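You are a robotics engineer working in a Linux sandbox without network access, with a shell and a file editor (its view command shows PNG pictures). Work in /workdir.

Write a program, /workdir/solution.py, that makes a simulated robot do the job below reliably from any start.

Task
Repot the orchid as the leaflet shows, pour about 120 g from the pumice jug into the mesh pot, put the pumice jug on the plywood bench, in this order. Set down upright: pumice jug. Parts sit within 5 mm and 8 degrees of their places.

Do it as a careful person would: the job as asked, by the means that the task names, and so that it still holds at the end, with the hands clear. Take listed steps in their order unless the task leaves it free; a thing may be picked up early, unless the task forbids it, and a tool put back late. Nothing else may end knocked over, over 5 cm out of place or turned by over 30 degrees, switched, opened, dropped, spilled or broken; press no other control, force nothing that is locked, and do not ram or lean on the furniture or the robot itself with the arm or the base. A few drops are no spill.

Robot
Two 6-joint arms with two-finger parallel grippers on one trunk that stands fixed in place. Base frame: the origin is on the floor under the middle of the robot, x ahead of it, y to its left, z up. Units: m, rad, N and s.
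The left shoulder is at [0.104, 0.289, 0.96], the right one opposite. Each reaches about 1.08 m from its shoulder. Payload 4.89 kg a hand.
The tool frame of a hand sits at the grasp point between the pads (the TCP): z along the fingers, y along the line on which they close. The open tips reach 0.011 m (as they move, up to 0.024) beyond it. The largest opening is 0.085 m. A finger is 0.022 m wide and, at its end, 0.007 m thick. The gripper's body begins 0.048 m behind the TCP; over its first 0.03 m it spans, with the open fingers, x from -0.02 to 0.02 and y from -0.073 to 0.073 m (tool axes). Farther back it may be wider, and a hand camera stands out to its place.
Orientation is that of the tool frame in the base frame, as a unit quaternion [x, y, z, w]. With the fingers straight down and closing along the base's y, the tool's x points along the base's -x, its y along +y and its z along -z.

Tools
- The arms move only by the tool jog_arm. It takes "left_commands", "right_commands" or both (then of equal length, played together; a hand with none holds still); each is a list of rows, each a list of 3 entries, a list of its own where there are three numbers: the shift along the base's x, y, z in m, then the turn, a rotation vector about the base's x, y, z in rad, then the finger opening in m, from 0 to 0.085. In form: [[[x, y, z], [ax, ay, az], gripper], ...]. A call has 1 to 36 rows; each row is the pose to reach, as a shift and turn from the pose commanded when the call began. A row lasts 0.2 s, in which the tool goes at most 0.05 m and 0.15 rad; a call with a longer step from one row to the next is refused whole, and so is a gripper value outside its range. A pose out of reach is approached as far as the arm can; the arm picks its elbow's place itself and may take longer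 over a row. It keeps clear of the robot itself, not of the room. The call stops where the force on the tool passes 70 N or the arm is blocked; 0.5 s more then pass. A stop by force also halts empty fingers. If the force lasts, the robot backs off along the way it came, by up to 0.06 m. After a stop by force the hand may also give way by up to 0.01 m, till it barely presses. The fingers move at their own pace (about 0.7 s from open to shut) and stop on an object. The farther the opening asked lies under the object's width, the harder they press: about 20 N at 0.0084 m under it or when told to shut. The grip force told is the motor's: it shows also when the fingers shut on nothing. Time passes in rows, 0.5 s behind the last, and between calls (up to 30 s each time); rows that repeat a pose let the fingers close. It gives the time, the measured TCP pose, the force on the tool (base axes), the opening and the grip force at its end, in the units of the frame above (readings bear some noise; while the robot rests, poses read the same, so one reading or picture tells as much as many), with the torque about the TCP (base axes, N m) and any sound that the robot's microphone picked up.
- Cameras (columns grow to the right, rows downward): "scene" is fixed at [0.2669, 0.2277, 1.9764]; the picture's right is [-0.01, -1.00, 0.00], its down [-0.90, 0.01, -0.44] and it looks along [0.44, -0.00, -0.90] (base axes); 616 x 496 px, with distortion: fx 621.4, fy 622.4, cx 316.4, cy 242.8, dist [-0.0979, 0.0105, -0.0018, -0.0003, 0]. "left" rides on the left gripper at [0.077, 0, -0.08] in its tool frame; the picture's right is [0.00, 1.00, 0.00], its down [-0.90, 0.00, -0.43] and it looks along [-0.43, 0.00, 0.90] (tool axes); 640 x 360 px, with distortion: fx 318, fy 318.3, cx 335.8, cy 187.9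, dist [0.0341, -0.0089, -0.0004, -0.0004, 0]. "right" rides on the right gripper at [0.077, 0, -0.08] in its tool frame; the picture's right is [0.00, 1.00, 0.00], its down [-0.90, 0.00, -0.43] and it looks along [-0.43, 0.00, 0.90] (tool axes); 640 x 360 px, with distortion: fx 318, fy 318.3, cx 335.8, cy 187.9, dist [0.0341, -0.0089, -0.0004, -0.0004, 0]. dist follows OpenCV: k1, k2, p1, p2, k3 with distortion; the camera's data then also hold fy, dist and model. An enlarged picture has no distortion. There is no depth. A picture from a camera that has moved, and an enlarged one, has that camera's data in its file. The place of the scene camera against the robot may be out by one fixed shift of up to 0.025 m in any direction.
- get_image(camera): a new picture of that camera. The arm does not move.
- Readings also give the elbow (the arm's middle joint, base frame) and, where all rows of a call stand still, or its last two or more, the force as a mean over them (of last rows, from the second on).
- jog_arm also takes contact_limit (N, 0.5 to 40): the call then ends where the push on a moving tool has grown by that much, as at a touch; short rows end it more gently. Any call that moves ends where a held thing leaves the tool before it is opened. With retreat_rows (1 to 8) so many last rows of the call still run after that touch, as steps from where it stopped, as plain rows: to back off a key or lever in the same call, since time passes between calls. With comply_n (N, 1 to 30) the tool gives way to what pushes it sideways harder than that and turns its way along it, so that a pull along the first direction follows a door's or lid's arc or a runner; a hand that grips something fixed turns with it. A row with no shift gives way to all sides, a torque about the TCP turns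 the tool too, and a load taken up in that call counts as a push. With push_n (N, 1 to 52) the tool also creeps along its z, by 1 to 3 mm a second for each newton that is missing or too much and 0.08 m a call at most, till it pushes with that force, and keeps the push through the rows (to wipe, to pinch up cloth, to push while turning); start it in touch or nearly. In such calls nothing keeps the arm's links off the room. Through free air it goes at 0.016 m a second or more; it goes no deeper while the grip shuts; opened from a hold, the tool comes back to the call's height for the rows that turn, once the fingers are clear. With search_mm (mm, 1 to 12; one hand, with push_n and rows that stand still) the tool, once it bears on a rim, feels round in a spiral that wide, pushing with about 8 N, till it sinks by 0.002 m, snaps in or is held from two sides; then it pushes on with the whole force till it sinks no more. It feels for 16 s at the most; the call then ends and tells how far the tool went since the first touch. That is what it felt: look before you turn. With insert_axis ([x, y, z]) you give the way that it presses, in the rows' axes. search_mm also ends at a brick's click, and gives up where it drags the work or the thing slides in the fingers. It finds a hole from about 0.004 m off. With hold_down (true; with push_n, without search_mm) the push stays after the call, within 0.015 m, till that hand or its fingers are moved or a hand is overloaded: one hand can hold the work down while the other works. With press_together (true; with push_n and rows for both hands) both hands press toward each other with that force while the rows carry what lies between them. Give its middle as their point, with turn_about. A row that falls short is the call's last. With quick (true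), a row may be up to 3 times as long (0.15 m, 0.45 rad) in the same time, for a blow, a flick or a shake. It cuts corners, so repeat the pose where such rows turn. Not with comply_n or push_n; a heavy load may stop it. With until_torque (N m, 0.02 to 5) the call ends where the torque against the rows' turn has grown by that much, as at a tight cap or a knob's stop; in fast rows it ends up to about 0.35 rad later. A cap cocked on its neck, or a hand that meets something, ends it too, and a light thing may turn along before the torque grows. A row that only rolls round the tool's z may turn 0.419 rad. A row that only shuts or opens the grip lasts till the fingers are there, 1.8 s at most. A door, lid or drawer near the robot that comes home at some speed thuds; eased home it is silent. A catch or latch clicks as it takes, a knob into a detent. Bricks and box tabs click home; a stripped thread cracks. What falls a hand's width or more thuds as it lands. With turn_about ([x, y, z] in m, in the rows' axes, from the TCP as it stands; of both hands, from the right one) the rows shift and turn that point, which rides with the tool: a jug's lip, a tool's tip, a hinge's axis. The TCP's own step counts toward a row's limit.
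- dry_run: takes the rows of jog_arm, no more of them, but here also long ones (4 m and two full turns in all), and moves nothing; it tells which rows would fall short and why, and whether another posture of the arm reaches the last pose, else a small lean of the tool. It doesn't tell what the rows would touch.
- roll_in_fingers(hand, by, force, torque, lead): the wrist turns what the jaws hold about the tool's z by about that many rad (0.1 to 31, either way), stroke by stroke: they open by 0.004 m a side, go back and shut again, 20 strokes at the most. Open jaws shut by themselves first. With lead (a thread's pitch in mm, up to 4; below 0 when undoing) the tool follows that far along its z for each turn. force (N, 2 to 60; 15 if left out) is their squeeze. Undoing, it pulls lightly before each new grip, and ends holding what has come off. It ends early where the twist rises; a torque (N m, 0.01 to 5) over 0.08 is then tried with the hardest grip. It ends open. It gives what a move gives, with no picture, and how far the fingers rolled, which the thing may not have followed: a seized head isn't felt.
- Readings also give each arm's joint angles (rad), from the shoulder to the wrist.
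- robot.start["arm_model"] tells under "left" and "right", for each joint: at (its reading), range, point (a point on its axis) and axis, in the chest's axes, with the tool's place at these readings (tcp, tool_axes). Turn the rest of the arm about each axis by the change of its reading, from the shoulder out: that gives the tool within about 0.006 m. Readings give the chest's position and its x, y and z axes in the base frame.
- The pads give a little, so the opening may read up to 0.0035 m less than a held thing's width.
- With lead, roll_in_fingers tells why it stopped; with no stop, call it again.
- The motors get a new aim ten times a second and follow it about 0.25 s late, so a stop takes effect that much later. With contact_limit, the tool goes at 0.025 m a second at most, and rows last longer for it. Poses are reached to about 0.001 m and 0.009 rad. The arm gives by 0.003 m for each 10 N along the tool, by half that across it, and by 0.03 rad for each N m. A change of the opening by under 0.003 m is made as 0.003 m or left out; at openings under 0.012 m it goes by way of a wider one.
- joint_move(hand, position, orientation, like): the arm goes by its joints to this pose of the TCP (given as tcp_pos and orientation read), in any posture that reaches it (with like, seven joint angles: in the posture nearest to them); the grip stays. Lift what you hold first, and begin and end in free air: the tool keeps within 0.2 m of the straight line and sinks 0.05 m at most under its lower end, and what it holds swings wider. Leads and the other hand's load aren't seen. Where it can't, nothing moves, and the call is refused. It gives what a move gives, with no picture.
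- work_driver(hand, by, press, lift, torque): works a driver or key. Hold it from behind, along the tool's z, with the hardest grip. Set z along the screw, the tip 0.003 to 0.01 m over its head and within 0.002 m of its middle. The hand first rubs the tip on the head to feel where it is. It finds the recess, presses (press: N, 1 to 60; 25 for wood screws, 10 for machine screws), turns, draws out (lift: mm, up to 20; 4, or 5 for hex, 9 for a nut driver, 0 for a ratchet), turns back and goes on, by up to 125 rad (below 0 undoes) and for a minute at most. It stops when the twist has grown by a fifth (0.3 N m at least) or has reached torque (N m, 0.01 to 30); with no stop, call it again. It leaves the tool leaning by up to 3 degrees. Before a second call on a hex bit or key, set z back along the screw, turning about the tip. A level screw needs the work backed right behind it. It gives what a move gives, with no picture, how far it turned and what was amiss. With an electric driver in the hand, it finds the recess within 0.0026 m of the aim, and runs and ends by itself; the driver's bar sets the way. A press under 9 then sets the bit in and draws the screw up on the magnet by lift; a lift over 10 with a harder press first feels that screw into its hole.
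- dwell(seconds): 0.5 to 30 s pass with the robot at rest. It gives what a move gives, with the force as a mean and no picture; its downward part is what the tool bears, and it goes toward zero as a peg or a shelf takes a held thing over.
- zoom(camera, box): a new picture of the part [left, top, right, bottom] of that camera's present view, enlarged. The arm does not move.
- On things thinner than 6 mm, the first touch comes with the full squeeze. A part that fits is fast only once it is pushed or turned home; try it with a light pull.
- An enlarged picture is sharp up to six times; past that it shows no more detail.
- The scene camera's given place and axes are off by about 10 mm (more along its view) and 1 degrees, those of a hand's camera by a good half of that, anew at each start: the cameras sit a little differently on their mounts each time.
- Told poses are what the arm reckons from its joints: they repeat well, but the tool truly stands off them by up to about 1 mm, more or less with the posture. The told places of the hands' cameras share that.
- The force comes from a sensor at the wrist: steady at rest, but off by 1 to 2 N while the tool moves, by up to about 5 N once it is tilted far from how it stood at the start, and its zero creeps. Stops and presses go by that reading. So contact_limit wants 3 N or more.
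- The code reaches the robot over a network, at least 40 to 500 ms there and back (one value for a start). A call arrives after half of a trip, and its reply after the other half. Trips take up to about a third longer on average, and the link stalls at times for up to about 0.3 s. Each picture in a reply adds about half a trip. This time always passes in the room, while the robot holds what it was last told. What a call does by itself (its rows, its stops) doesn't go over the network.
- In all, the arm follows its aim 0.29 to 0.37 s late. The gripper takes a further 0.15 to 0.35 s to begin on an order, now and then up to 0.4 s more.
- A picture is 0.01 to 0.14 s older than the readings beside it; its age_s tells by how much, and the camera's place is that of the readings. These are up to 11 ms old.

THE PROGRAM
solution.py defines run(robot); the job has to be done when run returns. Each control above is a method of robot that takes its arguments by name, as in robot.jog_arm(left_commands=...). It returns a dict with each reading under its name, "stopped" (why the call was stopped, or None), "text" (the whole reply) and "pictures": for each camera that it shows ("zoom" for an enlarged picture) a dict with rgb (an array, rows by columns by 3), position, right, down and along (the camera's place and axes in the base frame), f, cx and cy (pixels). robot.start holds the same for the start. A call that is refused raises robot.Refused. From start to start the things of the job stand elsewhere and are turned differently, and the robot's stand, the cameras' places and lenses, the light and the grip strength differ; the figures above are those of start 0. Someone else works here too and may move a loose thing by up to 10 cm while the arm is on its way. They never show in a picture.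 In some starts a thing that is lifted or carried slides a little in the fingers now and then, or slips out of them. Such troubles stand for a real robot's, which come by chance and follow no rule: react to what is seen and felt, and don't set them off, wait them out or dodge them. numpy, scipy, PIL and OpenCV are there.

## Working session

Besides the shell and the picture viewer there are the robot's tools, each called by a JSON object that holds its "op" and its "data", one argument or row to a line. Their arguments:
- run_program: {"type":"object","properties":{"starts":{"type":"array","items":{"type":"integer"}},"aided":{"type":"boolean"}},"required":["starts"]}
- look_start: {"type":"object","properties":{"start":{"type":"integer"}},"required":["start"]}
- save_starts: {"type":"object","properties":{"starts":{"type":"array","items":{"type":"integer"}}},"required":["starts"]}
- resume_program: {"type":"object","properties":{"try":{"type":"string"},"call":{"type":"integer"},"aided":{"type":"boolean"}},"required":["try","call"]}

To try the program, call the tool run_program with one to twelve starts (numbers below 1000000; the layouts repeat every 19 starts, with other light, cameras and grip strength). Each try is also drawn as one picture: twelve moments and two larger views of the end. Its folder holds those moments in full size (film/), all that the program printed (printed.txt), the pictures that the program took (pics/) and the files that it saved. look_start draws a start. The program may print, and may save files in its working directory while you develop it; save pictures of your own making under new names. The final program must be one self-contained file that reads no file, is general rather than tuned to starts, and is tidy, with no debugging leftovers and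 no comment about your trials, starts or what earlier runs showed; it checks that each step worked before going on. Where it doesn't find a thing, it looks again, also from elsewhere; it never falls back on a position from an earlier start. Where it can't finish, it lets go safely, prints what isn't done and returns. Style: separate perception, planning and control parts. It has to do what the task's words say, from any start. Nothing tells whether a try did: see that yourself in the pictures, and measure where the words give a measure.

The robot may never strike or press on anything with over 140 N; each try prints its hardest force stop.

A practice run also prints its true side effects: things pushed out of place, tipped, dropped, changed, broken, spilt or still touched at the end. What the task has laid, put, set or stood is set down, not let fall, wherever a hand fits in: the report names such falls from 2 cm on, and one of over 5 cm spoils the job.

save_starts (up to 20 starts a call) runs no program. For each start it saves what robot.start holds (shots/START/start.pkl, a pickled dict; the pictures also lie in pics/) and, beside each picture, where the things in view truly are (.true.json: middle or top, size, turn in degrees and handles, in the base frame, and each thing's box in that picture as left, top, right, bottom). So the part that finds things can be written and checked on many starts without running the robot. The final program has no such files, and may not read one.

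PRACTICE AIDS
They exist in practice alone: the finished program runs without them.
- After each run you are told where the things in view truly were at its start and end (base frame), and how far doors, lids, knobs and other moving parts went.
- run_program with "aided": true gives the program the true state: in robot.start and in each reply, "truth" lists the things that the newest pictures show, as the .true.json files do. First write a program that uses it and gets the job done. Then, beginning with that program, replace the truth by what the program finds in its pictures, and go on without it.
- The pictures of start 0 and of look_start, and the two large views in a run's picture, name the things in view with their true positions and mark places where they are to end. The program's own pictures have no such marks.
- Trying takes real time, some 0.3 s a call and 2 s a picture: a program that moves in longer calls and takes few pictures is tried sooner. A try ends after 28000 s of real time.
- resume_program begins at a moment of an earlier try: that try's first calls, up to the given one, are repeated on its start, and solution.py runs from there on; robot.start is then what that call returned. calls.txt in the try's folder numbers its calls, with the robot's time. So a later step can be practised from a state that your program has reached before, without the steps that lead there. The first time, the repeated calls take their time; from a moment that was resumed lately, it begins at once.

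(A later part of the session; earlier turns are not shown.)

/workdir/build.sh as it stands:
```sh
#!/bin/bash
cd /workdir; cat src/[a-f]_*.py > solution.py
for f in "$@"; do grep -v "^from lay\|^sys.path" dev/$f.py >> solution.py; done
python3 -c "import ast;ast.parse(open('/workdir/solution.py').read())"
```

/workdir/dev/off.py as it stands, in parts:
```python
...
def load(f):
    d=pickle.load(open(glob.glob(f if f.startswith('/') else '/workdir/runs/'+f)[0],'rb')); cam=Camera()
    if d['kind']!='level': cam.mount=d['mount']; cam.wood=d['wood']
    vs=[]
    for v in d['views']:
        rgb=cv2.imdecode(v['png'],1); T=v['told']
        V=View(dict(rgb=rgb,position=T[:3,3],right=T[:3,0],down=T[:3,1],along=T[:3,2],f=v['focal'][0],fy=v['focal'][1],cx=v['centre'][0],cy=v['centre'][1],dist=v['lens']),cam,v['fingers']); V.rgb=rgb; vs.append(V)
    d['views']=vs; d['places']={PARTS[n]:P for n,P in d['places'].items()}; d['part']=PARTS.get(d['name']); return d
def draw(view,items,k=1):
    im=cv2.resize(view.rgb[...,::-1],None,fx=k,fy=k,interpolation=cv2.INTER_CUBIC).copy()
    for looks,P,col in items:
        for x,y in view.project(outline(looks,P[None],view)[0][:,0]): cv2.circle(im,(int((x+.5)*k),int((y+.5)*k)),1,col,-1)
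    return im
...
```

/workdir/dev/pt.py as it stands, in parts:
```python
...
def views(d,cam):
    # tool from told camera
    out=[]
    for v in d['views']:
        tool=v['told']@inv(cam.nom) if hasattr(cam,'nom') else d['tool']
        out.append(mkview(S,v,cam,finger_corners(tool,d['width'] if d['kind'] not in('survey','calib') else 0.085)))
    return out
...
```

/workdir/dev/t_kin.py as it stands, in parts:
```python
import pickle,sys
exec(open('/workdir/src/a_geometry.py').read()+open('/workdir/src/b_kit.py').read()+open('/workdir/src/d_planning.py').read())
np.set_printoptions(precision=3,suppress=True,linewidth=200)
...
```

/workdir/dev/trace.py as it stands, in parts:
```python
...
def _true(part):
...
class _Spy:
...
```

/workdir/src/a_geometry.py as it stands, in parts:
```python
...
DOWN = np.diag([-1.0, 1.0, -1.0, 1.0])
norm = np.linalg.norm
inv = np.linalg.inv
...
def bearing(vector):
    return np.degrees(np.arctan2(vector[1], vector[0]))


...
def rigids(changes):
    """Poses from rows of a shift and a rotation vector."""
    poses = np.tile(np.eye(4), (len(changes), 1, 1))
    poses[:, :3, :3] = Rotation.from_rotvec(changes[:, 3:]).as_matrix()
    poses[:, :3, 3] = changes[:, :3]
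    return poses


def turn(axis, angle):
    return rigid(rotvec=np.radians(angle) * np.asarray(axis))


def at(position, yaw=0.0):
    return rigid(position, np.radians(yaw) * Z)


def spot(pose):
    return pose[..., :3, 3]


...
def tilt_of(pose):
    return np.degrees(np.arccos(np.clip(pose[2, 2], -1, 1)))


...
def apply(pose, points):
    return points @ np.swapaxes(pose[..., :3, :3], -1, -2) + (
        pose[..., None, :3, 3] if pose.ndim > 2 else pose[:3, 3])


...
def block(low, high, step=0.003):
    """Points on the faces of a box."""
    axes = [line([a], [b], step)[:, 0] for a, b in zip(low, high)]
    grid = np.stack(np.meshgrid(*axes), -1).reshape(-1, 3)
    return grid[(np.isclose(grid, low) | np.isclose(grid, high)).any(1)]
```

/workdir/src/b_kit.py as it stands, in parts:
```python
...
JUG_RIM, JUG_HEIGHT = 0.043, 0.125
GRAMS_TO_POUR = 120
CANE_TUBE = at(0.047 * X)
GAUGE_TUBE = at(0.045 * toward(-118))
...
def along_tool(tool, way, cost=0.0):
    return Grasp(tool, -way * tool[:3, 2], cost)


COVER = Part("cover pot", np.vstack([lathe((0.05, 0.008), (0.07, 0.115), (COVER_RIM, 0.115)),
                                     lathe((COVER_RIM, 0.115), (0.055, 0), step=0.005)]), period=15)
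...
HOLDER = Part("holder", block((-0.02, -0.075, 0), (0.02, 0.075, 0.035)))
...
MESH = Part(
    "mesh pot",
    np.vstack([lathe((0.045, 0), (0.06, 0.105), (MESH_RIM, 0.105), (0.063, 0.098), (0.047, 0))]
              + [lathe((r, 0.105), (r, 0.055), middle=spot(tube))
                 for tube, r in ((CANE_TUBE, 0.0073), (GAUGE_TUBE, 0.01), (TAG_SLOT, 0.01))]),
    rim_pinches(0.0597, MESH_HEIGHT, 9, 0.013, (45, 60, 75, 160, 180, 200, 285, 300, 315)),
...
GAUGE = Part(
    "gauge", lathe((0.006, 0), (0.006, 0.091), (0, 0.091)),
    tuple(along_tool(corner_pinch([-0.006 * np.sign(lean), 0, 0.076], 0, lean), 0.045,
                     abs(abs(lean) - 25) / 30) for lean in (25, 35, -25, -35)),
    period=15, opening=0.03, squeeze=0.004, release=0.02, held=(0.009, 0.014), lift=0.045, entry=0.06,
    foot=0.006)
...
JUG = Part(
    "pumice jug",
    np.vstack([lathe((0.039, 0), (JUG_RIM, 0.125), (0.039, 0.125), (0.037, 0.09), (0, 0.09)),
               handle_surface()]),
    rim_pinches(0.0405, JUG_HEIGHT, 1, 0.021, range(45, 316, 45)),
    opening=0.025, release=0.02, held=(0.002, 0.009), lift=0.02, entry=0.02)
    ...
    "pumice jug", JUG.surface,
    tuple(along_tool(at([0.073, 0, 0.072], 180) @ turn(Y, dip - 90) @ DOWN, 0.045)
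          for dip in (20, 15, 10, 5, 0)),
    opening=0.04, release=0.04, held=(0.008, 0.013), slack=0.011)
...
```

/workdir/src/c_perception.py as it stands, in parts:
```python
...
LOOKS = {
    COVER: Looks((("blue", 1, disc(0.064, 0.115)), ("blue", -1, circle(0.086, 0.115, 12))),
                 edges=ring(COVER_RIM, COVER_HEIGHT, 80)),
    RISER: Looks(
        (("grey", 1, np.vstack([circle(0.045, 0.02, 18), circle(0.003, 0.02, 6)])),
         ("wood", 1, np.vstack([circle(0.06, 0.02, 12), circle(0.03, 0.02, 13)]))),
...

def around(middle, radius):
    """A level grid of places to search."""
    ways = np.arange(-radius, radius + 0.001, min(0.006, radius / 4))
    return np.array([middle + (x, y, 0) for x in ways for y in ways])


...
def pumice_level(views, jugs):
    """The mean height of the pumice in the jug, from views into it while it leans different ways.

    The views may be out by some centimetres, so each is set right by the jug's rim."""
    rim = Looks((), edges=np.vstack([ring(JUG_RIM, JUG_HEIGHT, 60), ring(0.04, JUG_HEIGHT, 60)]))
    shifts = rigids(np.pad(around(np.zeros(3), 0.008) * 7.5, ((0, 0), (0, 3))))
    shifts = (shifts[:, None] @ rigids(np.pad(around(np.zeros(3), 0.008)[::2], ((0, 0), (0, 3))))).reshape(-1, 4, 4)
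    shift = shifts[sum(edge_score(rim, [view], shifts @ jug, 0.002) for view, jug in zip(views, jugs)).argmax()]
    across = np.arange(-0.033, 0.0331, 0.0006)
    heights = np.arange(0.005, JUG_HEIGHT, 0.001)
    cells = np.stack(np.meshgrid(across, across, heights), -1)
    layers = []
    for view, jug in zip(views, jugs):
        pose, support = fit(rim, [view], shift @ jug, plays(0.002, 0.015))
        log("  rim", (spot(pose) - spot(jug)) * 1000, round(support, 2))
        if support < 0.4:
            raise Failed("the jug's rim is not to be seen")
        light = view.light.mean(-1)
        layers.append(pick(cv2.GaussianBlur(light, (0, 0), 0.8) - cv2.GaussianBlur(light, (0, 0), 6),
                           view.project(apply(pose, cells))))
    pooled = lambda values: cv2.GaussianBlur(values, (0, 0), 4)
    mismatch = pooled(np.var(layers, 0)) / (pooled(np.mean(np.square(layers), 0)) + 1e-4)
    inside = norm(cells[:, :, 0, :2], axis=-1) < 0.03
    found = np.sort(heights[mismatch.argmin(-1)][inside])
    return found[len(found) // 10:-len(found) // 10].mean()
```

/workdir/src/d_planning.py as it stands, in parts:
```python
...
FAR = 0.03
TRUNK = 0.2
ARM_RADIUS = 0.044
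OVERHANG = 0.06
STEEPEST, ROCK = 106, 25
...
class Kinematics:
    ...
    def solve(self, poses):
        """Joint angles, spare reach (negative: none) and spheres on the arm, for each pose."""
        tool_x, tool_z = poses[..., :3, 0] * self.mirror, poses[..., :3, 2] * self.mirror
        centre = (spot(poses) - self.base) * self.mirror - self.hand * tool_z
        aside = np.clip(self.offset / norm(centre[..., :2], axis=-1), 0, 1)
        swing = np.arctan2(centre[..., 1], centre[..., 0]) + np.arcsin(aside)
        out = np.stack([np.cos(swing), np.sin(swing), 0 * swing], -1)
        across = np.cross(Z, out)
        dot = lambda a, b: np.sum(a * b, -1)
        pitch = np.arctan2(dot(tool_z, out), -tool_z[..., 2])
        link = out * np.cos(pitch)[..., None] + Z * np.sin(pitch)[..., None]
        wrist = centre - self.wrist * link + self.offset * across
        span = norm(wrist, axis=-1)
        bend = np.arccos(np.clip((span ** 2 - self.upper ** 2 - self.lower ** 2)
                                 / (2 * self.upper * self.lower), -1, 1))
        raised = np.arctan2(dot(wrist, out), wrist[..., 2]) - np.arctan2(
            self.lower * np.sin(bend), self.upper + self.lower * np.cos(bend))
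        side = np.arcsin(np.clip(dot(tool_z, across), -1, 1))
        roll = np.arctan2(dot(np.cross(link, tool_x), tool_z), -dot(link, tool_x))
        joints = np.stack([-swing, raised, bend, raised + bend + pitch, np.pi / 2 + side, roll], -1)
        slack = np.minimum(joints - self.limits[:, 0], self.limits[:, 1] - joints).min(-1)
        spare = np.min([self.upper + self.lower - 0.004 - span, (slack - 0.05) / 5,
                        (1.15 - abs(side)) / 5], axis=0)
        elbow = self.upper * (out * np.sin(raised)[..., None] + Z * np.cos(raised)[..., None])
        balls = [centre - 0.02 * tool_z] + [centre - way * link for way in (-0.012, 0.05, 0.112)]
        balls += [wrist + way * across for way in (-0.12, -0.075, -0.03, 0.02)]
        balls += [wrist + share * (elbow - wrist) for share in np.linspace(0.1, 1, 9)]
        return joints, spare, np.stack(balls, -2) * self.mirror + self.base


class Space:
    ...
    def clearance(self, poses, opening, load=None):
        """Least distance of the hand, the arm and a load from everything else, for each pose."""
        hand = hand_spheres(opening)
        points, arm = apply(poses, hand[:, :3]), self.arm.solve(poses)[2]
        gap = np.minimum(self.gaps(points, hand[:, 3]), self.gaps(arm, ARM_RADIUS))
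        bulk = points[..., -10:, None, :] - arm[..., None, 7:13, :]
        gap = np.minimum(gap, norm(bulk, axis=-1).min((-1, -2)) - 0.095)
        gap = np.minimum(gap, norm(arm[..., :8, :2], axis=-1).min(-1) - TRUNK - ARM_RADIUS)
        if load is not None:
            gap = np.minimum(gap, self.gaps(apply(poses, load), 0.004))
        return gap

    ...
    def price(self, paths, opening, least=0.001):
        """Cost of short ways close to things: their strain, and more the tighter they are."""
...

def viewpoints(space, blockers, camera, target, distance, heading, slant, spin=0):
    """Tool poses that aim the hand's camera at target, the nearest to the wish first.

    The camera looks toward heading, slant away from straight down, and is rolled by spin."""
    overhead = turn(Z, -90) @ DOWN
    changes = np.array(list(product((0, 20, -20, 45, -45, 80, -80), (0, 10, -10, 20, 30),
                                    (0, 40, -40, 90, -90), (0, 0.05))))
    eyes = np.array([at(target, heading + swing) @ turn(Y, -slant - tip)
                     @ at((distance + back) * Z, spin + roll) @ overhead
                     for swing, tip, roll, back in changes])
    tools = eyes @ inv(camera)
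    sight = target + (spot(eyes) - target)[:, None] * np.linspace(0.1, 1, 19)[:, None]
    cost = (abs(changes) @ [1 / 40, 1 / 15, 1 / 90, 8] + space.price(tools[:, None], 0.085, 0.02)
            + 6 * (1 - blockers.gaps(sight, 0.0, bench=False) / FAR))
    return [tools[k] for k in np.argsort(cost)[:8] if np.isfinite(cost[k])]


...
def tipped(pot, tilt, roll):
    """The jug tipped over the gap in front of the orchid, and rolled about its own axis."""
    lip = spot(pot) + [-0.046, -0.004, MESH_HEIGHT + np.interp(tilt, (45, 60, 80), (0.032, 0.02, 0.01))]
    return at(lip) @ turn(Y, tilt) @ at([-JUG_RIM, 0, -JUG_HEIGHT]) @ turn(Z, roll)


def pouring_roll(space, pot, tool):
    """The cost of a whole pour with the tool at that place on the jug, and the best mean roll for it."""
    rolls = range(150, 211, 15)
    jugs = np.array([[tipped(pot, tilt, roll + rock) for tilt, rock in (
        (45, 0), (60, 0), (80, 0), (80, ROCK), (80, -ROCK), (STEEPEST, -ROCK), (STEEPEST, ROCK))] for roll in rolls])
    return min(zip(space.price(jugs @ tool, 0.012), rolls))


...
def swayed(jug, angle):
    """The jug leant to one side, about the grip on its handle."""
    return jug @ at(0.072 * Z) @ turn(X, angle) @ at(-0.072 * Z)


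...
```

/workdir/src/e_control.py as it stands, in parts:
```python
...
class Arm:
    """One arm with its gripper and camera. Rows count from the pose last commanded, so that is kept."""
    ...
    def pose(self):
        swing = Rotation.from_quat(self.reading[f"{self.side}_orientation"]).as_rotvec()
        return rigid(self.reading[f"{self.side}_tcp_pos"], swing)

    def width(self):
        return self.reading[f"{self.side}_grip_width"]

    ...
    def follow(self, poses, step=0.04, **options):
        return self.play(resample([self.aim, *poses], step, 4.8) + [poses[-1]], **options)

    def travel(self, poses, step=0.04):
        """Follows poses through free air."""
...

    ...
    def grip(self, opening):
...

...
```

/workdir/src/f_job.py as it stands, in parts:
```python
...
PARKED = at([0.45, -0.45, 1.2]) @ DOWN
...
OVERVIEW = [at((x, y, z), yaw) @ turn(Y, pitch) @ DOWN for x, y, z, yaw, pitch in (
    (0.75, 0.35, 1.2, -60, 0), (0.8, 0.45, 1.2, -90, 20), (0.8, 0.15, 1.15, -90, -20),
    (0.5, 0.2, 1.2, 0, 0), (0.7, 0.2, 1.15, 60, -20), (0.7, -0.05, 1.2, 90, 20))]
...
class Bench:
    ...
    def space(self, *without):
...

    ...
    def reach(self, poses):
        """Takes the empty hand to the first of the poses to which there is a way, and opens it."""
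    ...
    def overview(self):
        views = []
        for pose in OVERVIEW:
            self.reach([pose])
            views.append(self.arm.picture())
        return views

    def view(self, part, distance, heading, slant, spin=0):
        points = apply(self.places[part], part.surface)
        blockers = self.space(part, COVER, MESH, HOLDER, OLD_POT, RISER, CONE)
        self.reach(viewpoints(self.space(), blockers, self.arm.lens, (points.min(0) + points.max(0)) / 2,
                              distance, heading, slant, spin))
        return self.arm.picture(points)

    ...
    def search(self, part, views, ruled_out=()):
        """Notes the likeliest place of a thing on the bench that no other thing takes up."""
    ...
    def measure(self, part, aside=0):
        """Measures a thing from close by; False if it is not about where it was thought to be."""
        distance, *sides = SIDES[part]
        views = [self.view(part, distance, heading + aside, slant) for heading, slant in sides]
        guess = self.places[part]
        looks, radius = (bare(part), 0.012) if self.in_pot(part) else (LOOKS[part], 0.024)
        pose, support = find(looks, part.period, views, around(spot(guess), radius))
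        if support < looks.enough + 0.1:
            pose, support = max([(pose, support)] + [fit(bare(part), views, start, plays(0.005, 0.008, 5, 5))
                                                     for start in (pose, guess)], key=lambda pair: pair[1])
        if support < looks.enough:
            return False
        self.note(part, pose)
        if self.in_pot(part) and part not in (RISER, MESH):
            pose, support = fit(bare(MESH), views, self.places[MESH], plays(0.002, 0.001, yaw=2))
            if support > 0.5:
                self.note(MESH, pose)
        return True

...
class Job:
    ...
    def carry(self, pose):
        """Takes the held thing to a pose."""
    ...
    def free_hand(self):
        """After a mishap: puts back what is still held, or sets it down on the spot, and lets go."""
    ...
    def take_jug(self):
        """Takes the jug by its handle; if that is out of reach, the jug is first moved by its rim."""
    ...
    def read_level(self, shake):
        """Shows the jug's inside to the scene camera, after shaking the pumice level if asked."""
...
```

```bash
cd /workdir && python3 - <<'E'
p='src/d_planning.py'; s=open(p).read()
s=s.replace("""TRUNK = 0.2
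""","""TRUNK = 0.2
SHOULDERS = np.array([0.18, 0.55, 0.93])
""")
s=s.replace("""        gap = np.minimum(gap, norm(arm[..., :8, :2], axis=-1).min(-1) - TRUNK - ARM_RADIUS)
""","""        body = np.minimum(norm(arm[..., :2], axis=-1) - TRUNK, norm(np.maximum(abs(arm) - SHOULDERS, 0), axis=-1))
        gap = np.minimum(gap, body[..., :12].min(-1) - ARM_RADIUS)
""")
s=s.replace("""                        (1.15 - abs(side)) / 5], axis=0)""","""                        (1.15 - abs(side)) / 5, (raised + 0.5) / 5], axis=0)""")
s=s.replace('''def viewpoints(space, blockers, camera, target, distance, heading, slant, spin=0):
    """Tool poses that aim the hand's camera at target, the nearest to the wish first.

    The camera looks toward heading, slant away from straight down, and is rolled by spin."""''','''def viewpoints(space, blockers, camera, target, distance, heading, slant, spin=0, used=()):
    """Tool poses that aim the hand's camera at target, the nearest to the wish first.

    The camera looks toward heading, slant away from straight down, and is rolled by spin.
    It keeps out of line with the camera places already used, so that the views add to each other."""''')
s=s.replace("""    changes = np.array(list(product((0, 20, -20, 45, -45, 80, -80), (0, 10, -10, 20, 30),""","""    changes = np.array(list(product((0, 20, -20, 45, -45, 80, -80, 110, -110), (0, 10, -10, 20, 30),""")
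s=s.replace("""    return [tools[k] for k in np.argsort(cost)[:8] if np.isfinite(cost[k])]""","""    for eye in used:
        cost += 12 * np.maximum(0, np.cos(2 * np.radians(heading + changes[:, 0] - bearing(target - eye))))
    return [tools[k] for k in np.argsort(cost)[:8] if np.isfinite(cost[k])]""")
open(p,'w').write(s)
p='src/f_job.py'; s=open(p).read()
s=s.replace("def view(self, part, distance, heading, slant, spin=0):","def view(self, part, distance, heading, slant, spin=0, used=()):")
s=s.replace("distance, heading, slant, spin))","distance, heading, slant, spin, used))")
s=s.replace("""        views = [self.view(part, distance, heading + aside, slant) for heading, slant in sides]
""","""        views = []
        for heading, slant in sides:
            views.append(self.view(part, distance, heading + aside, slant, used=[spot(view.pose) for view in views]))
""")
open(p,'w').write(s)
p='src/c_perception.py'; s=open(p).read()
old=s[s.index("    shifts = rigids(np.pad(around"):s.index("    shift = shifts[sum(")]
s=s.replace(old,"    shifts = np.array([at(place) for place in around(np.zeros(3), 0.045, 0.003)])\n")
s=s.replace('''def around(middle, radius):
    """A level grid of places to search."""
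    ways = np.arange(-radius, radius + 0.001, min(0.006, radius / 4))''','''def around(middle, radius, step=0.006):
    """A level grid of places to search."""
    ways = np.arange(-radius, radius + 0.001, min(step, radius / 4))''')
open(p,'w').write(s)
E
cat > dev/t1.py <<'E'
from off import *
rows=[]
for f in sorted(glob.glob('/workdir/runs/034_start105/*level*')):
    d=load(f); print(f,len(d['views']),pumice_level(d['views'],d['jugs']))
    rows.append(np.hstack([cv2.resize(v.rgb[...,::-1],None,fx=.7,fy=.7,interpolation=cv2.INTER_AREA) for v in d['views']]))
cv2.imwrite('/workdir/pics/t1.png',np.vstack(rows))
E
cd dev; time python3 t1.py
```

```text
/workdir/runs/034_start105/d038_level_jug.pkl 3 0.07375319284802045
/workdir/runs/034_start105/d040_level_jug.pkl 3 0.06830523627075352
/workdir/runs/034_start105/d042_level_jug.pkl 3 0.03319636015325671
real	0m3.619s
user	0m3.235s
sys	0m0.374s
```

View /workdir/pics/t1.png

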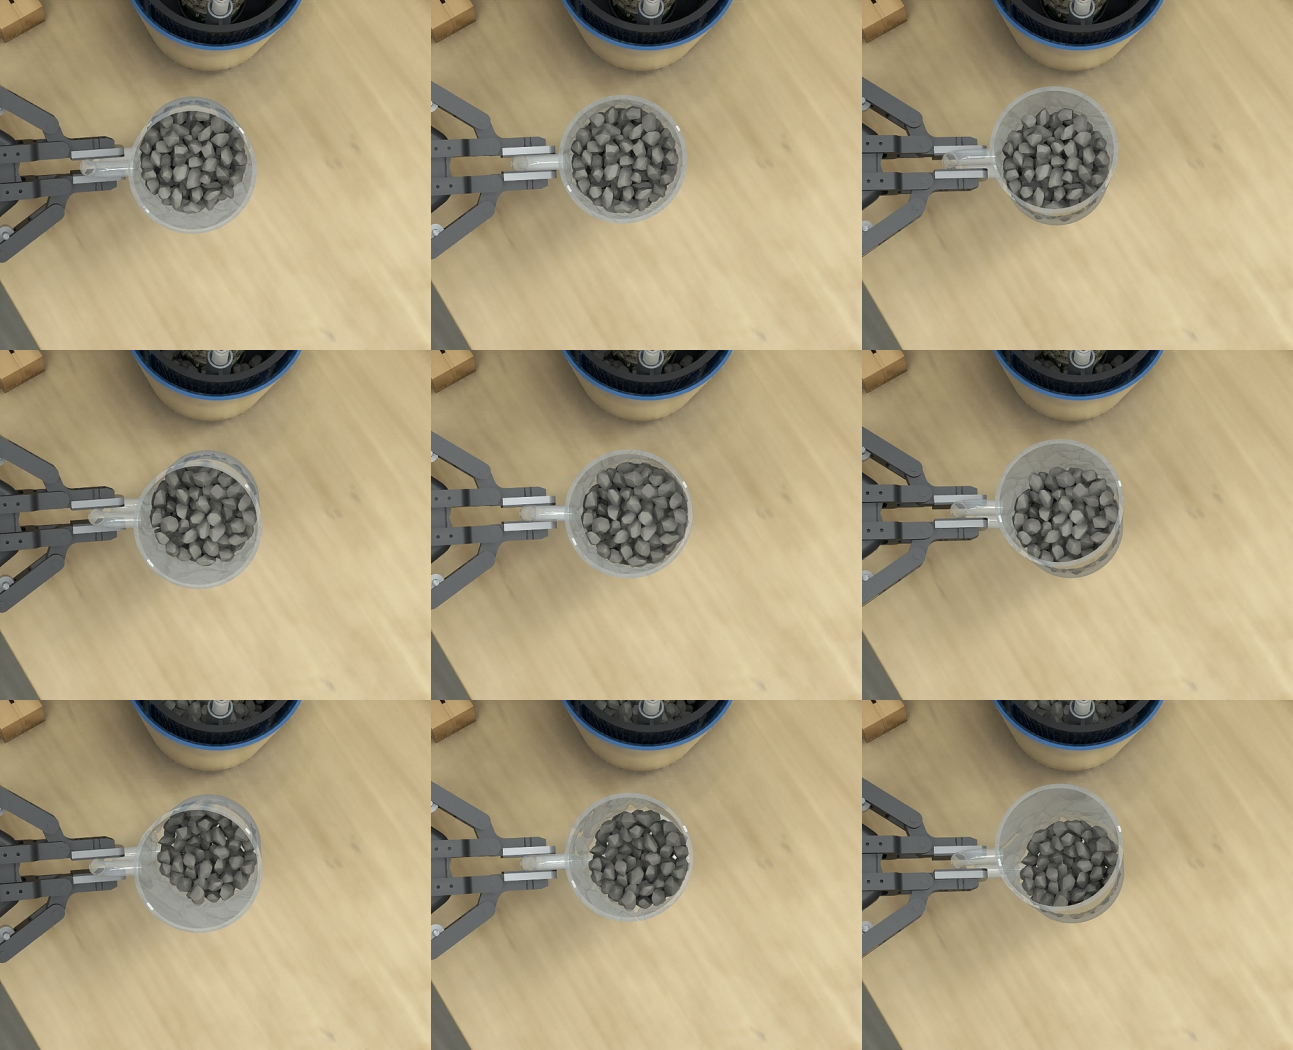

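```bash
cd /workdir && cat > dev/x_pour.py <<'E'

def _setup(robot):
    _T.update({t['name']:t for t in robot.start.get('truth') or []})
    robot=_Spy(robot); job=Job(robot); b=job.bench; arm=job.arm
    Arm(robot,'right').follow([PARKED]); b.reach([OVERVIEW[3]]); robot.get_image(camera='scene'); robot.get_image(camera='left')
    b.places={p:_true(p) for p in _NAMES if _true(p) is not None}
    g=spot(b.places[GAUGE]); C=np.array([round(g[0]+0.145,2),round(g[1]-0.14-0.001,2)+0.001,0.74])
    b.places[COVER]=at(C); b.places[HOLDER]=at(C+[-0.145,0.14,0])
    b.edges=np.array([C[0]-0.265,C[1]+0.374,0.74]); b.clutter=np.vstack([block(C+[-0.2,-0.7,0],C+[0.1,-0.385,0.125],0.01),apply(b.places[MESH],MESH.surface)])
    b.places[MESH]=at(C+[0,-0.13,0.12])
    def look(part):
        robot.get_image(camera='scene'); robot.get_image(camera='left'); b.places[part]=_true(part)
    b.look=look; b.still_there=lambda p:True
    sp=b.space; b.space=lambda *w:sp(MESH,*w)
    job.check_grip=lambda:None
    return robot,job,b,arm
def _hand(robot,job,tag):
    _T.pop('pumice jug',None); robot.get_image(camera='left'); t=_T.get('pumice jug'); E=job.arm.pose()@job.plan.held
    if t: log('   ',tag,'tilt told',round(tilt_of(E),1),'true',t['tilt'],'shift(tool)',(np.array(t['centre'])-apply(E,np.array([0.019,0,0.0625])))@job.arm.pose()[:3,:3]*1000,'w',job.arm.width())
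def run(robot):
    robot,job,b,arm=_setup(robot)
    for k in range(3):
        try: job.take_jug(); break
        except Failed as f: log('FAIL',f); job.free_hand()
    _hand(robot,job,'taken'); first=job.read_level(False); lv=job.read_level(True); _hand(robot,job,'up')
    pot,held=b.places[MESH],job.plan.held
    roll=pouring_roll(b.space(JUG),pot,inv(held))[1]; log('roll',roll)
    for tilt in (84,88,92,95,98,101,104):
        job.carry(tipped(pot,45,roll))
        steps=[*np.arange(tilt,78,-3)[::-1],tilt][-4:]
        poses=[tipped(pot,a,roll) for a in (52,60,70)]+[tipped(pot,a,roll+r) for a in steps for r in ROCK*np.array([0.5,1,0.5,0,-0.5,-1,-0.5,0])]
        arm.travel(np.array(poses)@inv(held)); _hand(robot,job,'peak')
        arm.travel(np.array([tipped(pot,a,roll) for a in (80,70,60,52,45)])@inv(held))
        lv=job.read_level(True); log('ROUND',tilt,round(lv*1000,1)); _hand(robot,job,'up')
        if (first-lv)*2700>100: break
    print('levels',round(first*1000,1),round(lv*1000,1),'tilt',tilt)
E
./build.sh trace x_pour
```

```text
(no output)
```

{"op": "run_program", "data": {
  "starts": [105,103,110,113],
  "aided": true
}}

```text
start 105: the program crashed; ended at 85 s after 39 calls; force stops 0; side effects: rp jug is still touched; picture: runs/037_start105/film.png
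truly, at the start (base frame, m): pot riser middle [0.616, 0.078, 0.75], turned -89.0 degrees; mesh pot middle [0.823, 0.034, 0.793], turned 90.0 degrees; air cone middle [0.548, 0.402, 0.764], turned -74.0 degrees; potbound orchid middle [0.716, 0.42, 0.869], turned -73.0 degrees; green cane middle [0.638, 0.398, 0.846], turned -90.0 degrees; water level gauge middle [0.635, 0.351, 0.791], turned -90.0 degrees; yellow name tag middle [0.636, 0.301, 0.791], turned -90.0 degrees; pumice jug middle [0.627, -0.059, 0.803], turned 73.0 degrees; plywood bench top [0.86, -0.129, 0.74], turned -90.0 degrees
truly, at the end (base frame, m): pot riser middle [0.616, 0.078, 0.75], turned -89.0 degrees; mesh pot middle [0.823, 0.034, 0.793], turned 90.0 degrees; air cone middle [0.548, 0.402, 0.764], turned -74.0 degrees; potbound orchid middle [0.716, 0.42, 0.869], turned -73.0 degrees; green cane middle [0.638, 0.398, 0.846], turned -90.0 degrees; water level gauge middle [0.635, 0.351, 0.791], turned -90.0 degrees; yellow name tag middle [0.636, 0.301, 0.791], turned -90.0 degrees; pumice jug middle [0.656, 0.112, 0.97], turned -172.0 degrees; plywood bench top [0.86, -0.129, 0.74], turned -90.0 degrees; glazed cover pot middle [0.78, 0.211, 0.798], turned -90.0 degrees; red riser middle [0.65, -0.204, 0.784], turned -90.0 degrees; outgrown clear pot middle [0.717, 0.416, 0.776], turned -73.0 degrees; green riser middle [0.65, -0.256, 0.807], turned -90.0 degrees; yellow mist nozzle middle [0.78, -0.194, 0.755], turned -90.0 degrees; red mist nozzle middle [0.84, -0.194, 0.755], turned -90.0 degrees
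Traceback (most recent call last):
  File "solution.py", line 1581, in run
    _hand(robot,job,'taken'); first=job.read_level(False); lv=job.read_level(True); _hand(robot,job,'up')
                                                              ~~~~~~~~~~~~~~^^^^^^
  File "solution.py", line 1418, in read_level
    return pumice_level(views, jugs)
  File "solution.py", line 1522, in pumice_level
    _save('level','jug',views,jugs=jugs); r=_pl(views,jugs); log('level',round(r*1000,1)); return r
                                            ~~~^^^^^^^^^^^^
  File "solution.py", line 668, in pumice_level
    raise Failed("the jug's rim is not to be seen")
<run_path>.Failed: the jug's rim is not to be seen

start 103: the program ran to its end; ended at 373 s after 121 calls; force stops 0; side effects: rp jug tipped; spilled 111 ml or g; rp jug is still touched; something was spilt; picture: runs/037_start103/film.png
truly, at the start (base frame, m): pot riser middle [0.501, 0.01, 0.75], turned -35.0 degrees; mesh pot middle [0.708, -0.065, 0.793], turned 175.0 degrees; air cone middle [0.483, 0.226, 0.764], turned -15.0 degrees; potbound orchid middle [0.763, 0.454, 0.869], turned -80.0 degrees; green cane middle [0.538, 0.399, 0.846], turned -90.0 degrees; water level gauge middle [0.535, 0.351, 0.791], turned -90.0 degrees; yellow name tag middle [0.536, 0.301, 0.791], turned -90.0 degrees; pumice jug middle [0.694, 0.069, 0.803], turned -1.0 degrees; plywood bench top [0.76, -0.129, 0.74], turned -90.0 degrees
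truly, at the end (base frame, m): pot riser middle [0.501, 0.01, 0.75], turned -35.0 degrees; mesh pot middle [0.708, -0.065, 0.793], turned 175.0 degrees; air cone middle [0.483, 0.226, 0.764], turned -15.0 degrees; potbound orchid middle [0.763, 0.454, 0.869], turned -80.0 degrees; green cane middle [0.538, 0.399, 0.846], turned -90.0 degrees; yellow name tag middle [0.536, 0.301, 0.791], turned -90.0 degrees; pumice jug middle [0.553, 0.052, 0.902], turned 138.0 degrees; plywood bench top [0.76, -0.129, 0.74], turned -90.0 degrees; glazed cover pot middle [0.68, 0.211, 0.798], turned -90.0 degrees; red riser middle [0.55, -0.204, 0.784], turned -90.0 degrees; green riser middle [0.55, -0.256, 0.807], turned -90.0 degrees; yellow mist nozzle middle [0.68, -0.194, 0.755], turned -90.0 degrees; red mist nozzle middle [0.74, -0.194, 0.755], turned -90.0 degrees; green mist nozzle middle [0.68, -0.249, 0.755], turned -90.0 degrees; blue riser middle [0.55, -0.308, 0.799], turned -90.0 degrees; yellow riser middle [0.55, -0.36, 0.792], turned -90.0 degrees
levels 68.2 27.7 tilt 98

start 110: the program ran to its end; ended at 338 s after 119 calls; force stops 0; side effects: spilled 85 ml or g; rp jug is still touched; something was spilt; picture: runs/037_start110/film.png
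truly, at the start (base frame, m): pot riser middle [0.677, 0.228, 0.75], turned -95.0 degrees; mesh pot middle [0.846, 0.064, 0.793], turned 105.0 degrees; air cone middle [0.741, 0.429, 0.764], turned 47.0 degrees; potbound orchid middle [0.834, 0.5, 0.869], turned -99.0 degrees; green cane middle [0.688, 0.448, 0.846], turned -90.0 degrees; water level gauge middle [0.685, 0.401, 0.791], turned -90.0 degrees; yellow name tag middle [0.686, 0.351, 0.791], turned -90.0 degrees; pumice jug middle [0.676, -0.045, 0.803], turned -150.0 degrees; plywood bench top [0.91, -0.079, 0.74], turned -90.0 degrees
truly, at the end (base frame, m): pot riser middle [0.677, 0.228, 0.75], turned -95.0 degrees; mesh pot middle [0.846, 0.064, 0.793], turned 105.0 degrees; air cone middle [0.741, 0.429, 0.764], turned 47.0 degrees; potbound orchid middle [0.834, 0.5, 0.869], turned -99.0 degrees; green cane middle [0.688, 0.448, 0.846], turned -90.0 degrees; water level gauge middle [0.685, 0.401, 0.791], turned -90.0 degrees; yellow name tag middle [0.686, 0.351, 0.791], turned -90.0 degrees; pumice jug middle [0.696, 0.103, 0.965], turned 154.0 degrees; plywood bench top [0.91, -0.079, 0.74], turned -90.0 degrees; glazed cover pot middle [0.83, 0.261, 0.798], turned -90.0 degrees; red riser middle [0.7, -0.154, 0.784], turned -90.0 degrees; green riser middle [0.7, -0.206, 0.807], turned -90.0 degrees; yellow mist nozzle middle [0.83, -0.144, 0.755], turned -90.0 degrees; blue riser middle [0.7, -0.258, 0.799], turned -90.0 degrees; red mist nozzle middle [0.89, -0.144, 0.755], turned -90.0 degrees; green mist nozzle middle [0.83, -0.199, 0.755], turned -90.0 degrees
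levels 75.0 33.2 tilt 98

start 113: the program crashed; ended at 9 s after 11 calls; force stops 0; side effects: none; picture: runs/037_start113/film.png
truly, at the start (base frame, m): pot riser middle [0.719, 0.075, 0.75], turned -176.0 degrees; mesh pot middle [0.958, -0.054, 0.793], turned -156.0 degrees; air cone middle [0.659, 0.375, 0.764], turned -28.0 degrees; potbound orchid middle [0.83, 0.377, 0.869], turned -71.0 degrees; green cane middle [0.738, 0.349, 0.846], turned -90.0 degrees; water level gauge middle [0.735, 0.301, 0.791], turned -90.0 degrees; yellow name tag middle [0.736, 0.251, 0.791], turned -90.0 degrees; pumice jug middle [0.779, -0.056, 0.803], turned 88.0 degrees; plywood bench top [0.96, -0.179, 0.74], turned -90.0 degrees; green riser middle [0.75, -0.306, 0.807], turned -90.0 degrees; red riser middle [0.75, -0.254, 0.784], turned -90.0 degrees; blue riser middle [0.75, -0.358, 0.799], turned -90.0 degrees
truly, at the end (base frame, m): pot riser middle [0.719, 0.075, 0.75], turned -176.0 degrees; mesh pot middle [0.958, -0.054, 0.793], turned -156.0 degrees; air cone middle [0.659, 0.375, 0.764], turned -28.0 degrees; potbound orchid middle [0.83, 0.377, 0.869], turned -71.0 degrees; green cane middle [0.738, 0.349, 0.846], turned -90.0 degrees; water level gauge middle [0.735, 0.301, 0.791], turned -90.0 degrees; yellow name tag middle [0.736, 0.251, 0.791], turned -90.0 degrees; pumice jug middle [0.779, -0.056, 0.803], turned 88.0 degrees; plywood bench top [0.96, -0.179, 0.74], turned -90.0 degrees
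Traceback (most recent call last):
  File "solution.py", line 1581, in run
    _hand(robot,job,'taken'); first=job.read_level(False); lv=job.read_level(True); _hand(robot,job,'up')
    ~~~~~^^^^^^^^^^^^^^^^^^^
  File "solution.py", line 1574, in _hand
    _T.pop('pumice jug',None); robot.get_image(camera='left'); t=_T.get('pumice jug'); E=job.arm.pose()@job.plan.held
                                                                                                        ^^^^^^^^^^^^^
AttributeError: 'NoneType' object has no attribute 'held'
```

```bash
cd /workdir/runs; for d in 037*; do echo == $d; grep -v "rim\|carried" $d/log.txt; done
```

```text
== 037_start103
   52   lower pumice jug [0. 0.] free False h 1.7 [ 0.  -0.5  1.7]
   72     taken tilt told 0.3 true 0 shift(tool) [-0.5  0.  -0.2] w 0.0102
   82 level 68.2
  101 level 66.9
  101     up tilt told 37.8 true 38 shift(tool) [-0.5 -9.4  0.7] w 0.0102
  101 roll 150
  126     peak tilt told 83.7 true 84 shift(tool) [-0.1  2.6  2.3] w 0.0102
  150 level 73.5
  150 ROUND 84 73.5
  150     up tilt told 37.8 true 41 shift(tool) [  3.2 -12.3   4.1] w 0.0109
  181     peak tilt told 87.8 true 90 shift(tool) [0.8 4.6 6.3] w 0.0109
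  205 level 70.6
  205 ROUND 88 70.6
  205     up tilt told 37.8 true 40 shift(tool) [  1.8 -12.3   6.3] w 0.0109
  235     peak tilt told 91.8 true 94 shift(tool) [0.5 4.  8.4] w 0.0109
  260 level 62.5
  260 ROUND 92 62.5
  260     up tilt told 38.1 true 40 shift(tool) [-0.1  0.4  8.2] w 0.0109
  291     peak tilt told 94.9 true 97 shift(tool) [0.3 1.6 8.4] w 0.0109
  316 level 55.7
  316 ROUND 95 55.7
  316     up tilt told 37.7 true 41 shift(tool) [ 2.3 -2.4  8.8] w 0.0109
  347     peak tilt told 97.8 true 102 shift(tool) [ 3.2 -2.2  9.3] w 0.0109
  372 level 27.7
  372 ROUND 98 27.7
  372     up tilt told 37.8 true 42 shift(tool) [ 3.3 -0.   9.2] w 0.0109
== 037_start105
   38   lower pumice jug [0. 0.] free False h 1.7 [-0.3 -0.1  1.7]
   58     taken tilt told 0.4 true 0 shift(tool) [ 0.5  0.8 -0.9] w 0.0105
   66 level 73.3
== 037_start110
   31   lower pumice jug [0. 0.] free False h 1.0 [-0.3 -0.1  1. ]
   51     taken tilt told 0.2 true 0 shift(tool) [ 0.7 -0.3 -0. ] w 0.0105
   60 level 75.0
   78 level 76.3
   78     up tilt told 28.4 true 28 shift(tool) [ 1.9 -6.4 -1.9] w 0.0105
   78 roll 150
  102     peak tilt told 83.5 true 85 shift(tool) [ 2.1 -3.  -1.2] w 0.0105
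  125 level 80.0
  125 ROUND 84 80.0
  125     up tilt told 28.2 true 29 shift(tool) [  6.5 -16.1  -4.6] w 0.0105
  155     peak tilt told 87.7 true 91 shift(tool) [ 3.1 -4.2 -0.3] w 0.0105
  178 level 77.3
  178 ROUND 88 77.3
  178     up tilt told 28.2 true 28 shift(tool) [ 3.7 -6.2 -1. ] w 0.0105
  207     peak tilt told 91.8 true 95 shift(tool) [ 3.5 -3.4 -0.6] w 0.0105
  230 level 66.6
  230 ROUND 92 66.6
  230     up tilt told 28.1 true 28 shift(tool) [ 3.6 -4.   0. ] w 0.0105
  260     peak tilt told 94.6 true 98 shift(tool) [ 3.8 -3.4 -0.3] w 0.0105
  284 level 61.0
  284 ROUND 95 61.0
  284     up tilt told 28.3 true 28 shift(tool) [ 3.6 -3.5 -0.3] w 0.0105
  313     peak tilt told 97.7 true 101 shift(tool) [ 3.1 -2.7  0.2] w 0.0105
  337 level 33.2
  337 ROUND 98 33.2
  337     up tilt told 28.1 true 28 shift(tool) [ 3.7 -4.   0.6] w 0.0105
== 037_start113
    6 FAIL there is no room to pour
    6 MISHAP there is no room to pour | w 0.0851 [500.4 200.0 1200.0] yaw -179.9 tilt 180.0 None
    6 FAIL there is no room to pour
    6 MISHAP there is no room to pour | w 0.0851 [500.4 200.0 1200.0] yaw -179.9 tilt 180.0 None
    6 FAIL there is no room to pour
    6 MISHAP there is no room to pour | w 0.0851 [500.4 200.0 1200.0] yaw -179.9 tilt 180.0 None
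```

```bash
cd /workdir/dev && cat > t1.py <<'E'
from off import *
rows=[]
for f in sorted(glob.glob('/workdir/runs/037_start105/*level*')):
    d=load(f)
    rows.append(np.hstack([cv2.resize(v.rgb[...,::-1],(426,343),interpolation=cv2.INTER_AREA) for v in d['views']])[50:300])
ims=[]
for f in sorted(glob.glob('/workdir/runs/034_start105/*carried_pum*'))[:4]:
    d=load(f); ims.append(draw(d['views'][-1],[(LOOKS[JUG],d['tool']@d['held'],(0,0,255))])[:,:639])
rows+=[np.hstack(ims[:2]),np.hstack(ims[2:])]
cv2.imwrite('/workdir/pics/t1.png',np.vstack(rows))
E
python3 t1.py; grep rim ../runs/037_start105/log.txt
```

```text
   66   rim [-10.8  16.2  12.5] 0.98
   66   rim [-10.9  15.7  13.9] 0.98
   66   rim [-11.1  15.5  14.6] 0.92
   84   rim [  1.9 -24.1   5.2] 0.17
```

View /workdir/pics/t1.png

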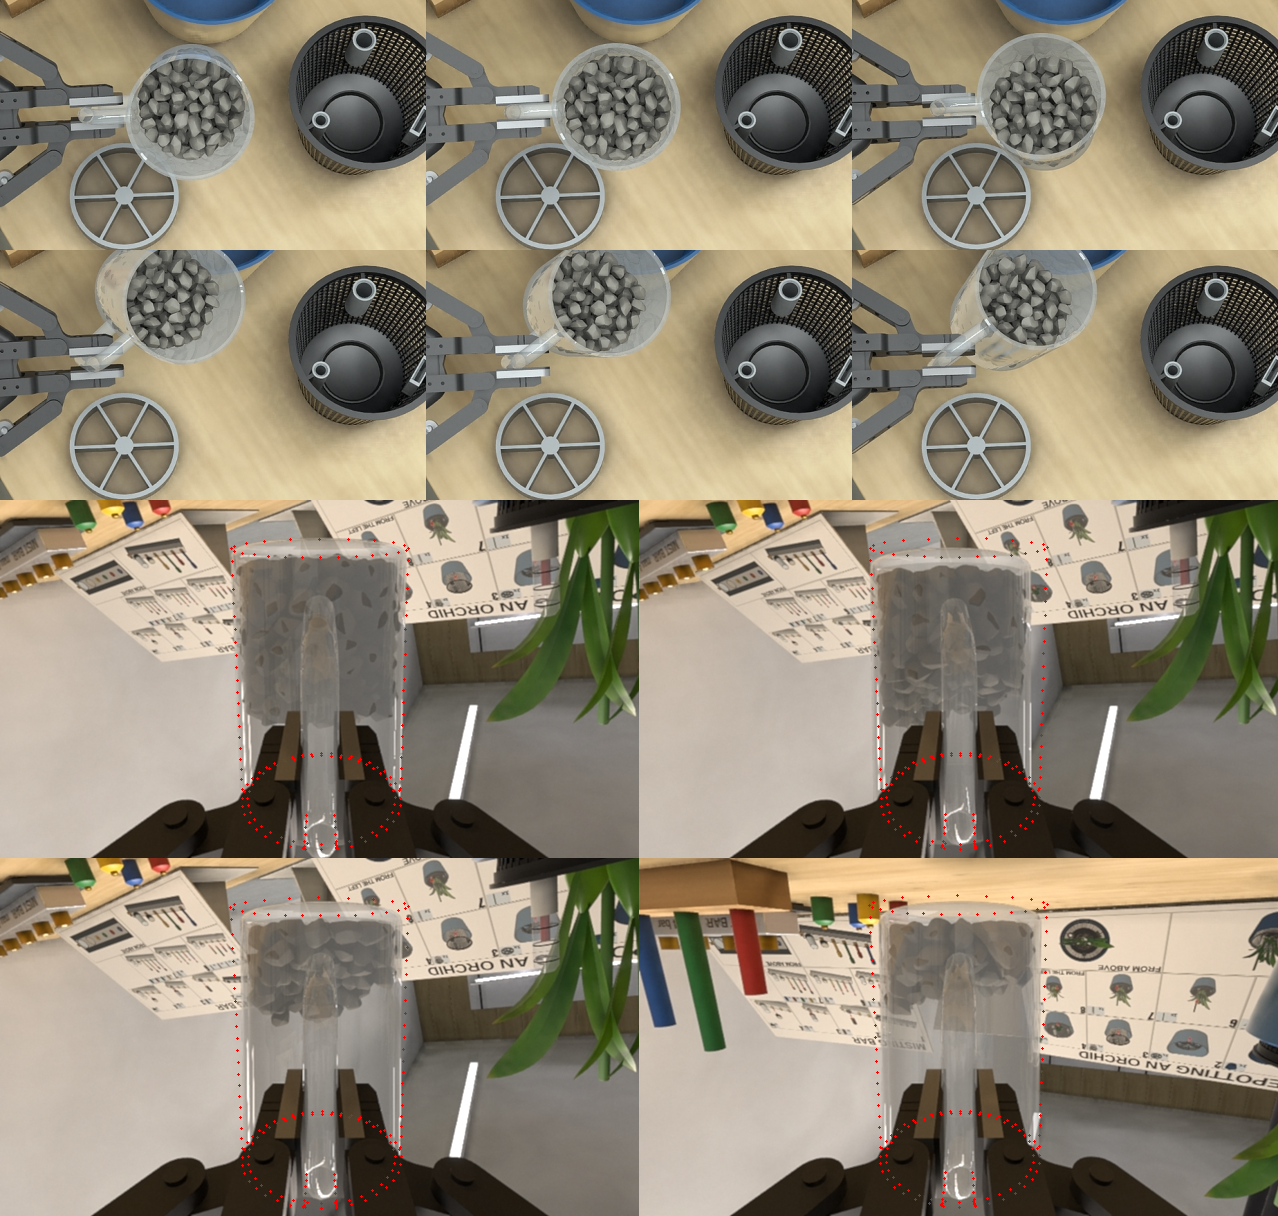

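```bash
cd /workdir && python3 - <<'E'
p='src/b_kit.py'; s=open(p).read()
s=s.replace("""    tuple(along_tool(at([0.073, 0, 0.072], 180) @ turn(Y, dip - 90) @ DOWN, 0.045)
          for dip in (20, 15, 10, 5, 0)),""","""    tuple(along_tool(at(HANDLE_CORNER, 180) @ turn(Y, dip - 90) @ DOWN @ at(-0.011 * Z), 0.045)
          for dip in (20, 15, 10, 5, 0)),""")
s=s.replace("GRAMS_TO_POUR = 120\n","HANDLE_CORNER = np.array([0.061, 0, 0.096])\nGRAMS_TO_POUR = 120\n")
open(p,'w').write(s)
p='src/d_planning.py'; s=open(p).read()
s=s.replace("    return min(zip(space.price(jugs @ tool, 0.012), rolls))","    return min(zip(space.price(jugs @ tool, 0.012) + abs(rolls - 180) / 20, rolls))")
s=s.replace("rolls = range(150, 211, 15)","rolls = np.arange(150, 211, 10)")
s=s.replace("return jug @ at(0.072 * Z) @ turn(X, angle) @ at(-0.072 * Z)","return jug @ at(HANDLE_CORNER) @ turn(X, angle) @ at(-HANDLE_CORNER)")
open(p,'w').write(s)
p='dev/x_pour.py'; s=open(p).read()
s=s[:s.index('def run(robot):')]
s=s.replace("    b.places[MESH]=at(C+[0,-0.13,0.12])\n","""    m=spot(b.places[MESH]); cand=[np.array([x,C[1]+y,0.74]) for x in (0.62,0.66,0.7,0.74) for y in (-0.25,-0.2,-0.15,-0.1,0) if x>C[0]-0.2]
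    b.places[MESH]=at(max(cand,key=lambda c:min(norm(c-m),norm(c-C),0.2)+0.1*c[1])+0.13*Z); log('pot',spot(b.places[MESH])*1000)
""")
s+='''def run(robot):
    robot,job,b,arm=_setup(robot)
    key=round(_T['pumice jug']['centre'][0],2)
    rock,tilts={0.63:(45,(78,82,85,88,91,94,97)),0.69:(45,(78,82,85,88,91,94,97)),0.68:(35,(82,86,89,92,95,98)),0.78:(35,(82,86,89,92,95,98))}[key]
    for k in range(3):
        try: job.take_jug(); break
        except Failed as f: log('FAIL',f); job.free_hand()
    for o in (0.0,0.001,0.0):
        arm.grip(o); log('force',o,arm.reading['left_finger_force'],arm.width())
    _hand(robot,job,'taken'); first=job.read_level(False); lv=job.read_level(True); _hand(robot,job,'up')
    pot,held=b.places[MESH],job.plan.held
    roll=pouring_roll(b.space(JUG),pot,inv(held))[1]; log('roll',roll,'rock',rock)
    for tilt in tilts:
        job.carry(tipped(pot,45,roll))
        poses=[tipped(pot,a,roll) for a in (52,60,70)]+[tipped(pot,tilt,roll+r) for a in range(5) for r in rock*np.array([0.33,0.67,1,0.67,0.33,0,-0.33,-0.67,-1,-0.67,-0.33,0])]
        arm.travel(np.array(poses)@inv(held)); _hand(robot,job,'peak')
        arm.travel(np.array([tipped(pot,a,roll) for a in (75,70,60,52,45)])@inv(held))
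        lv=job.read_level(True); log('ROUND',tilt,round(lv*1000,1)); _hand(robot,job,'up'); first=max(first,lv)
        if (first-lv)*2420>110: break
    print('levels',round(first*1000,1),round(lv*1000,1),'tilt',tilt)
'''
open(p,'w').write(s)
E
./build.sh trace x_pour
```

```text
(no output)
```

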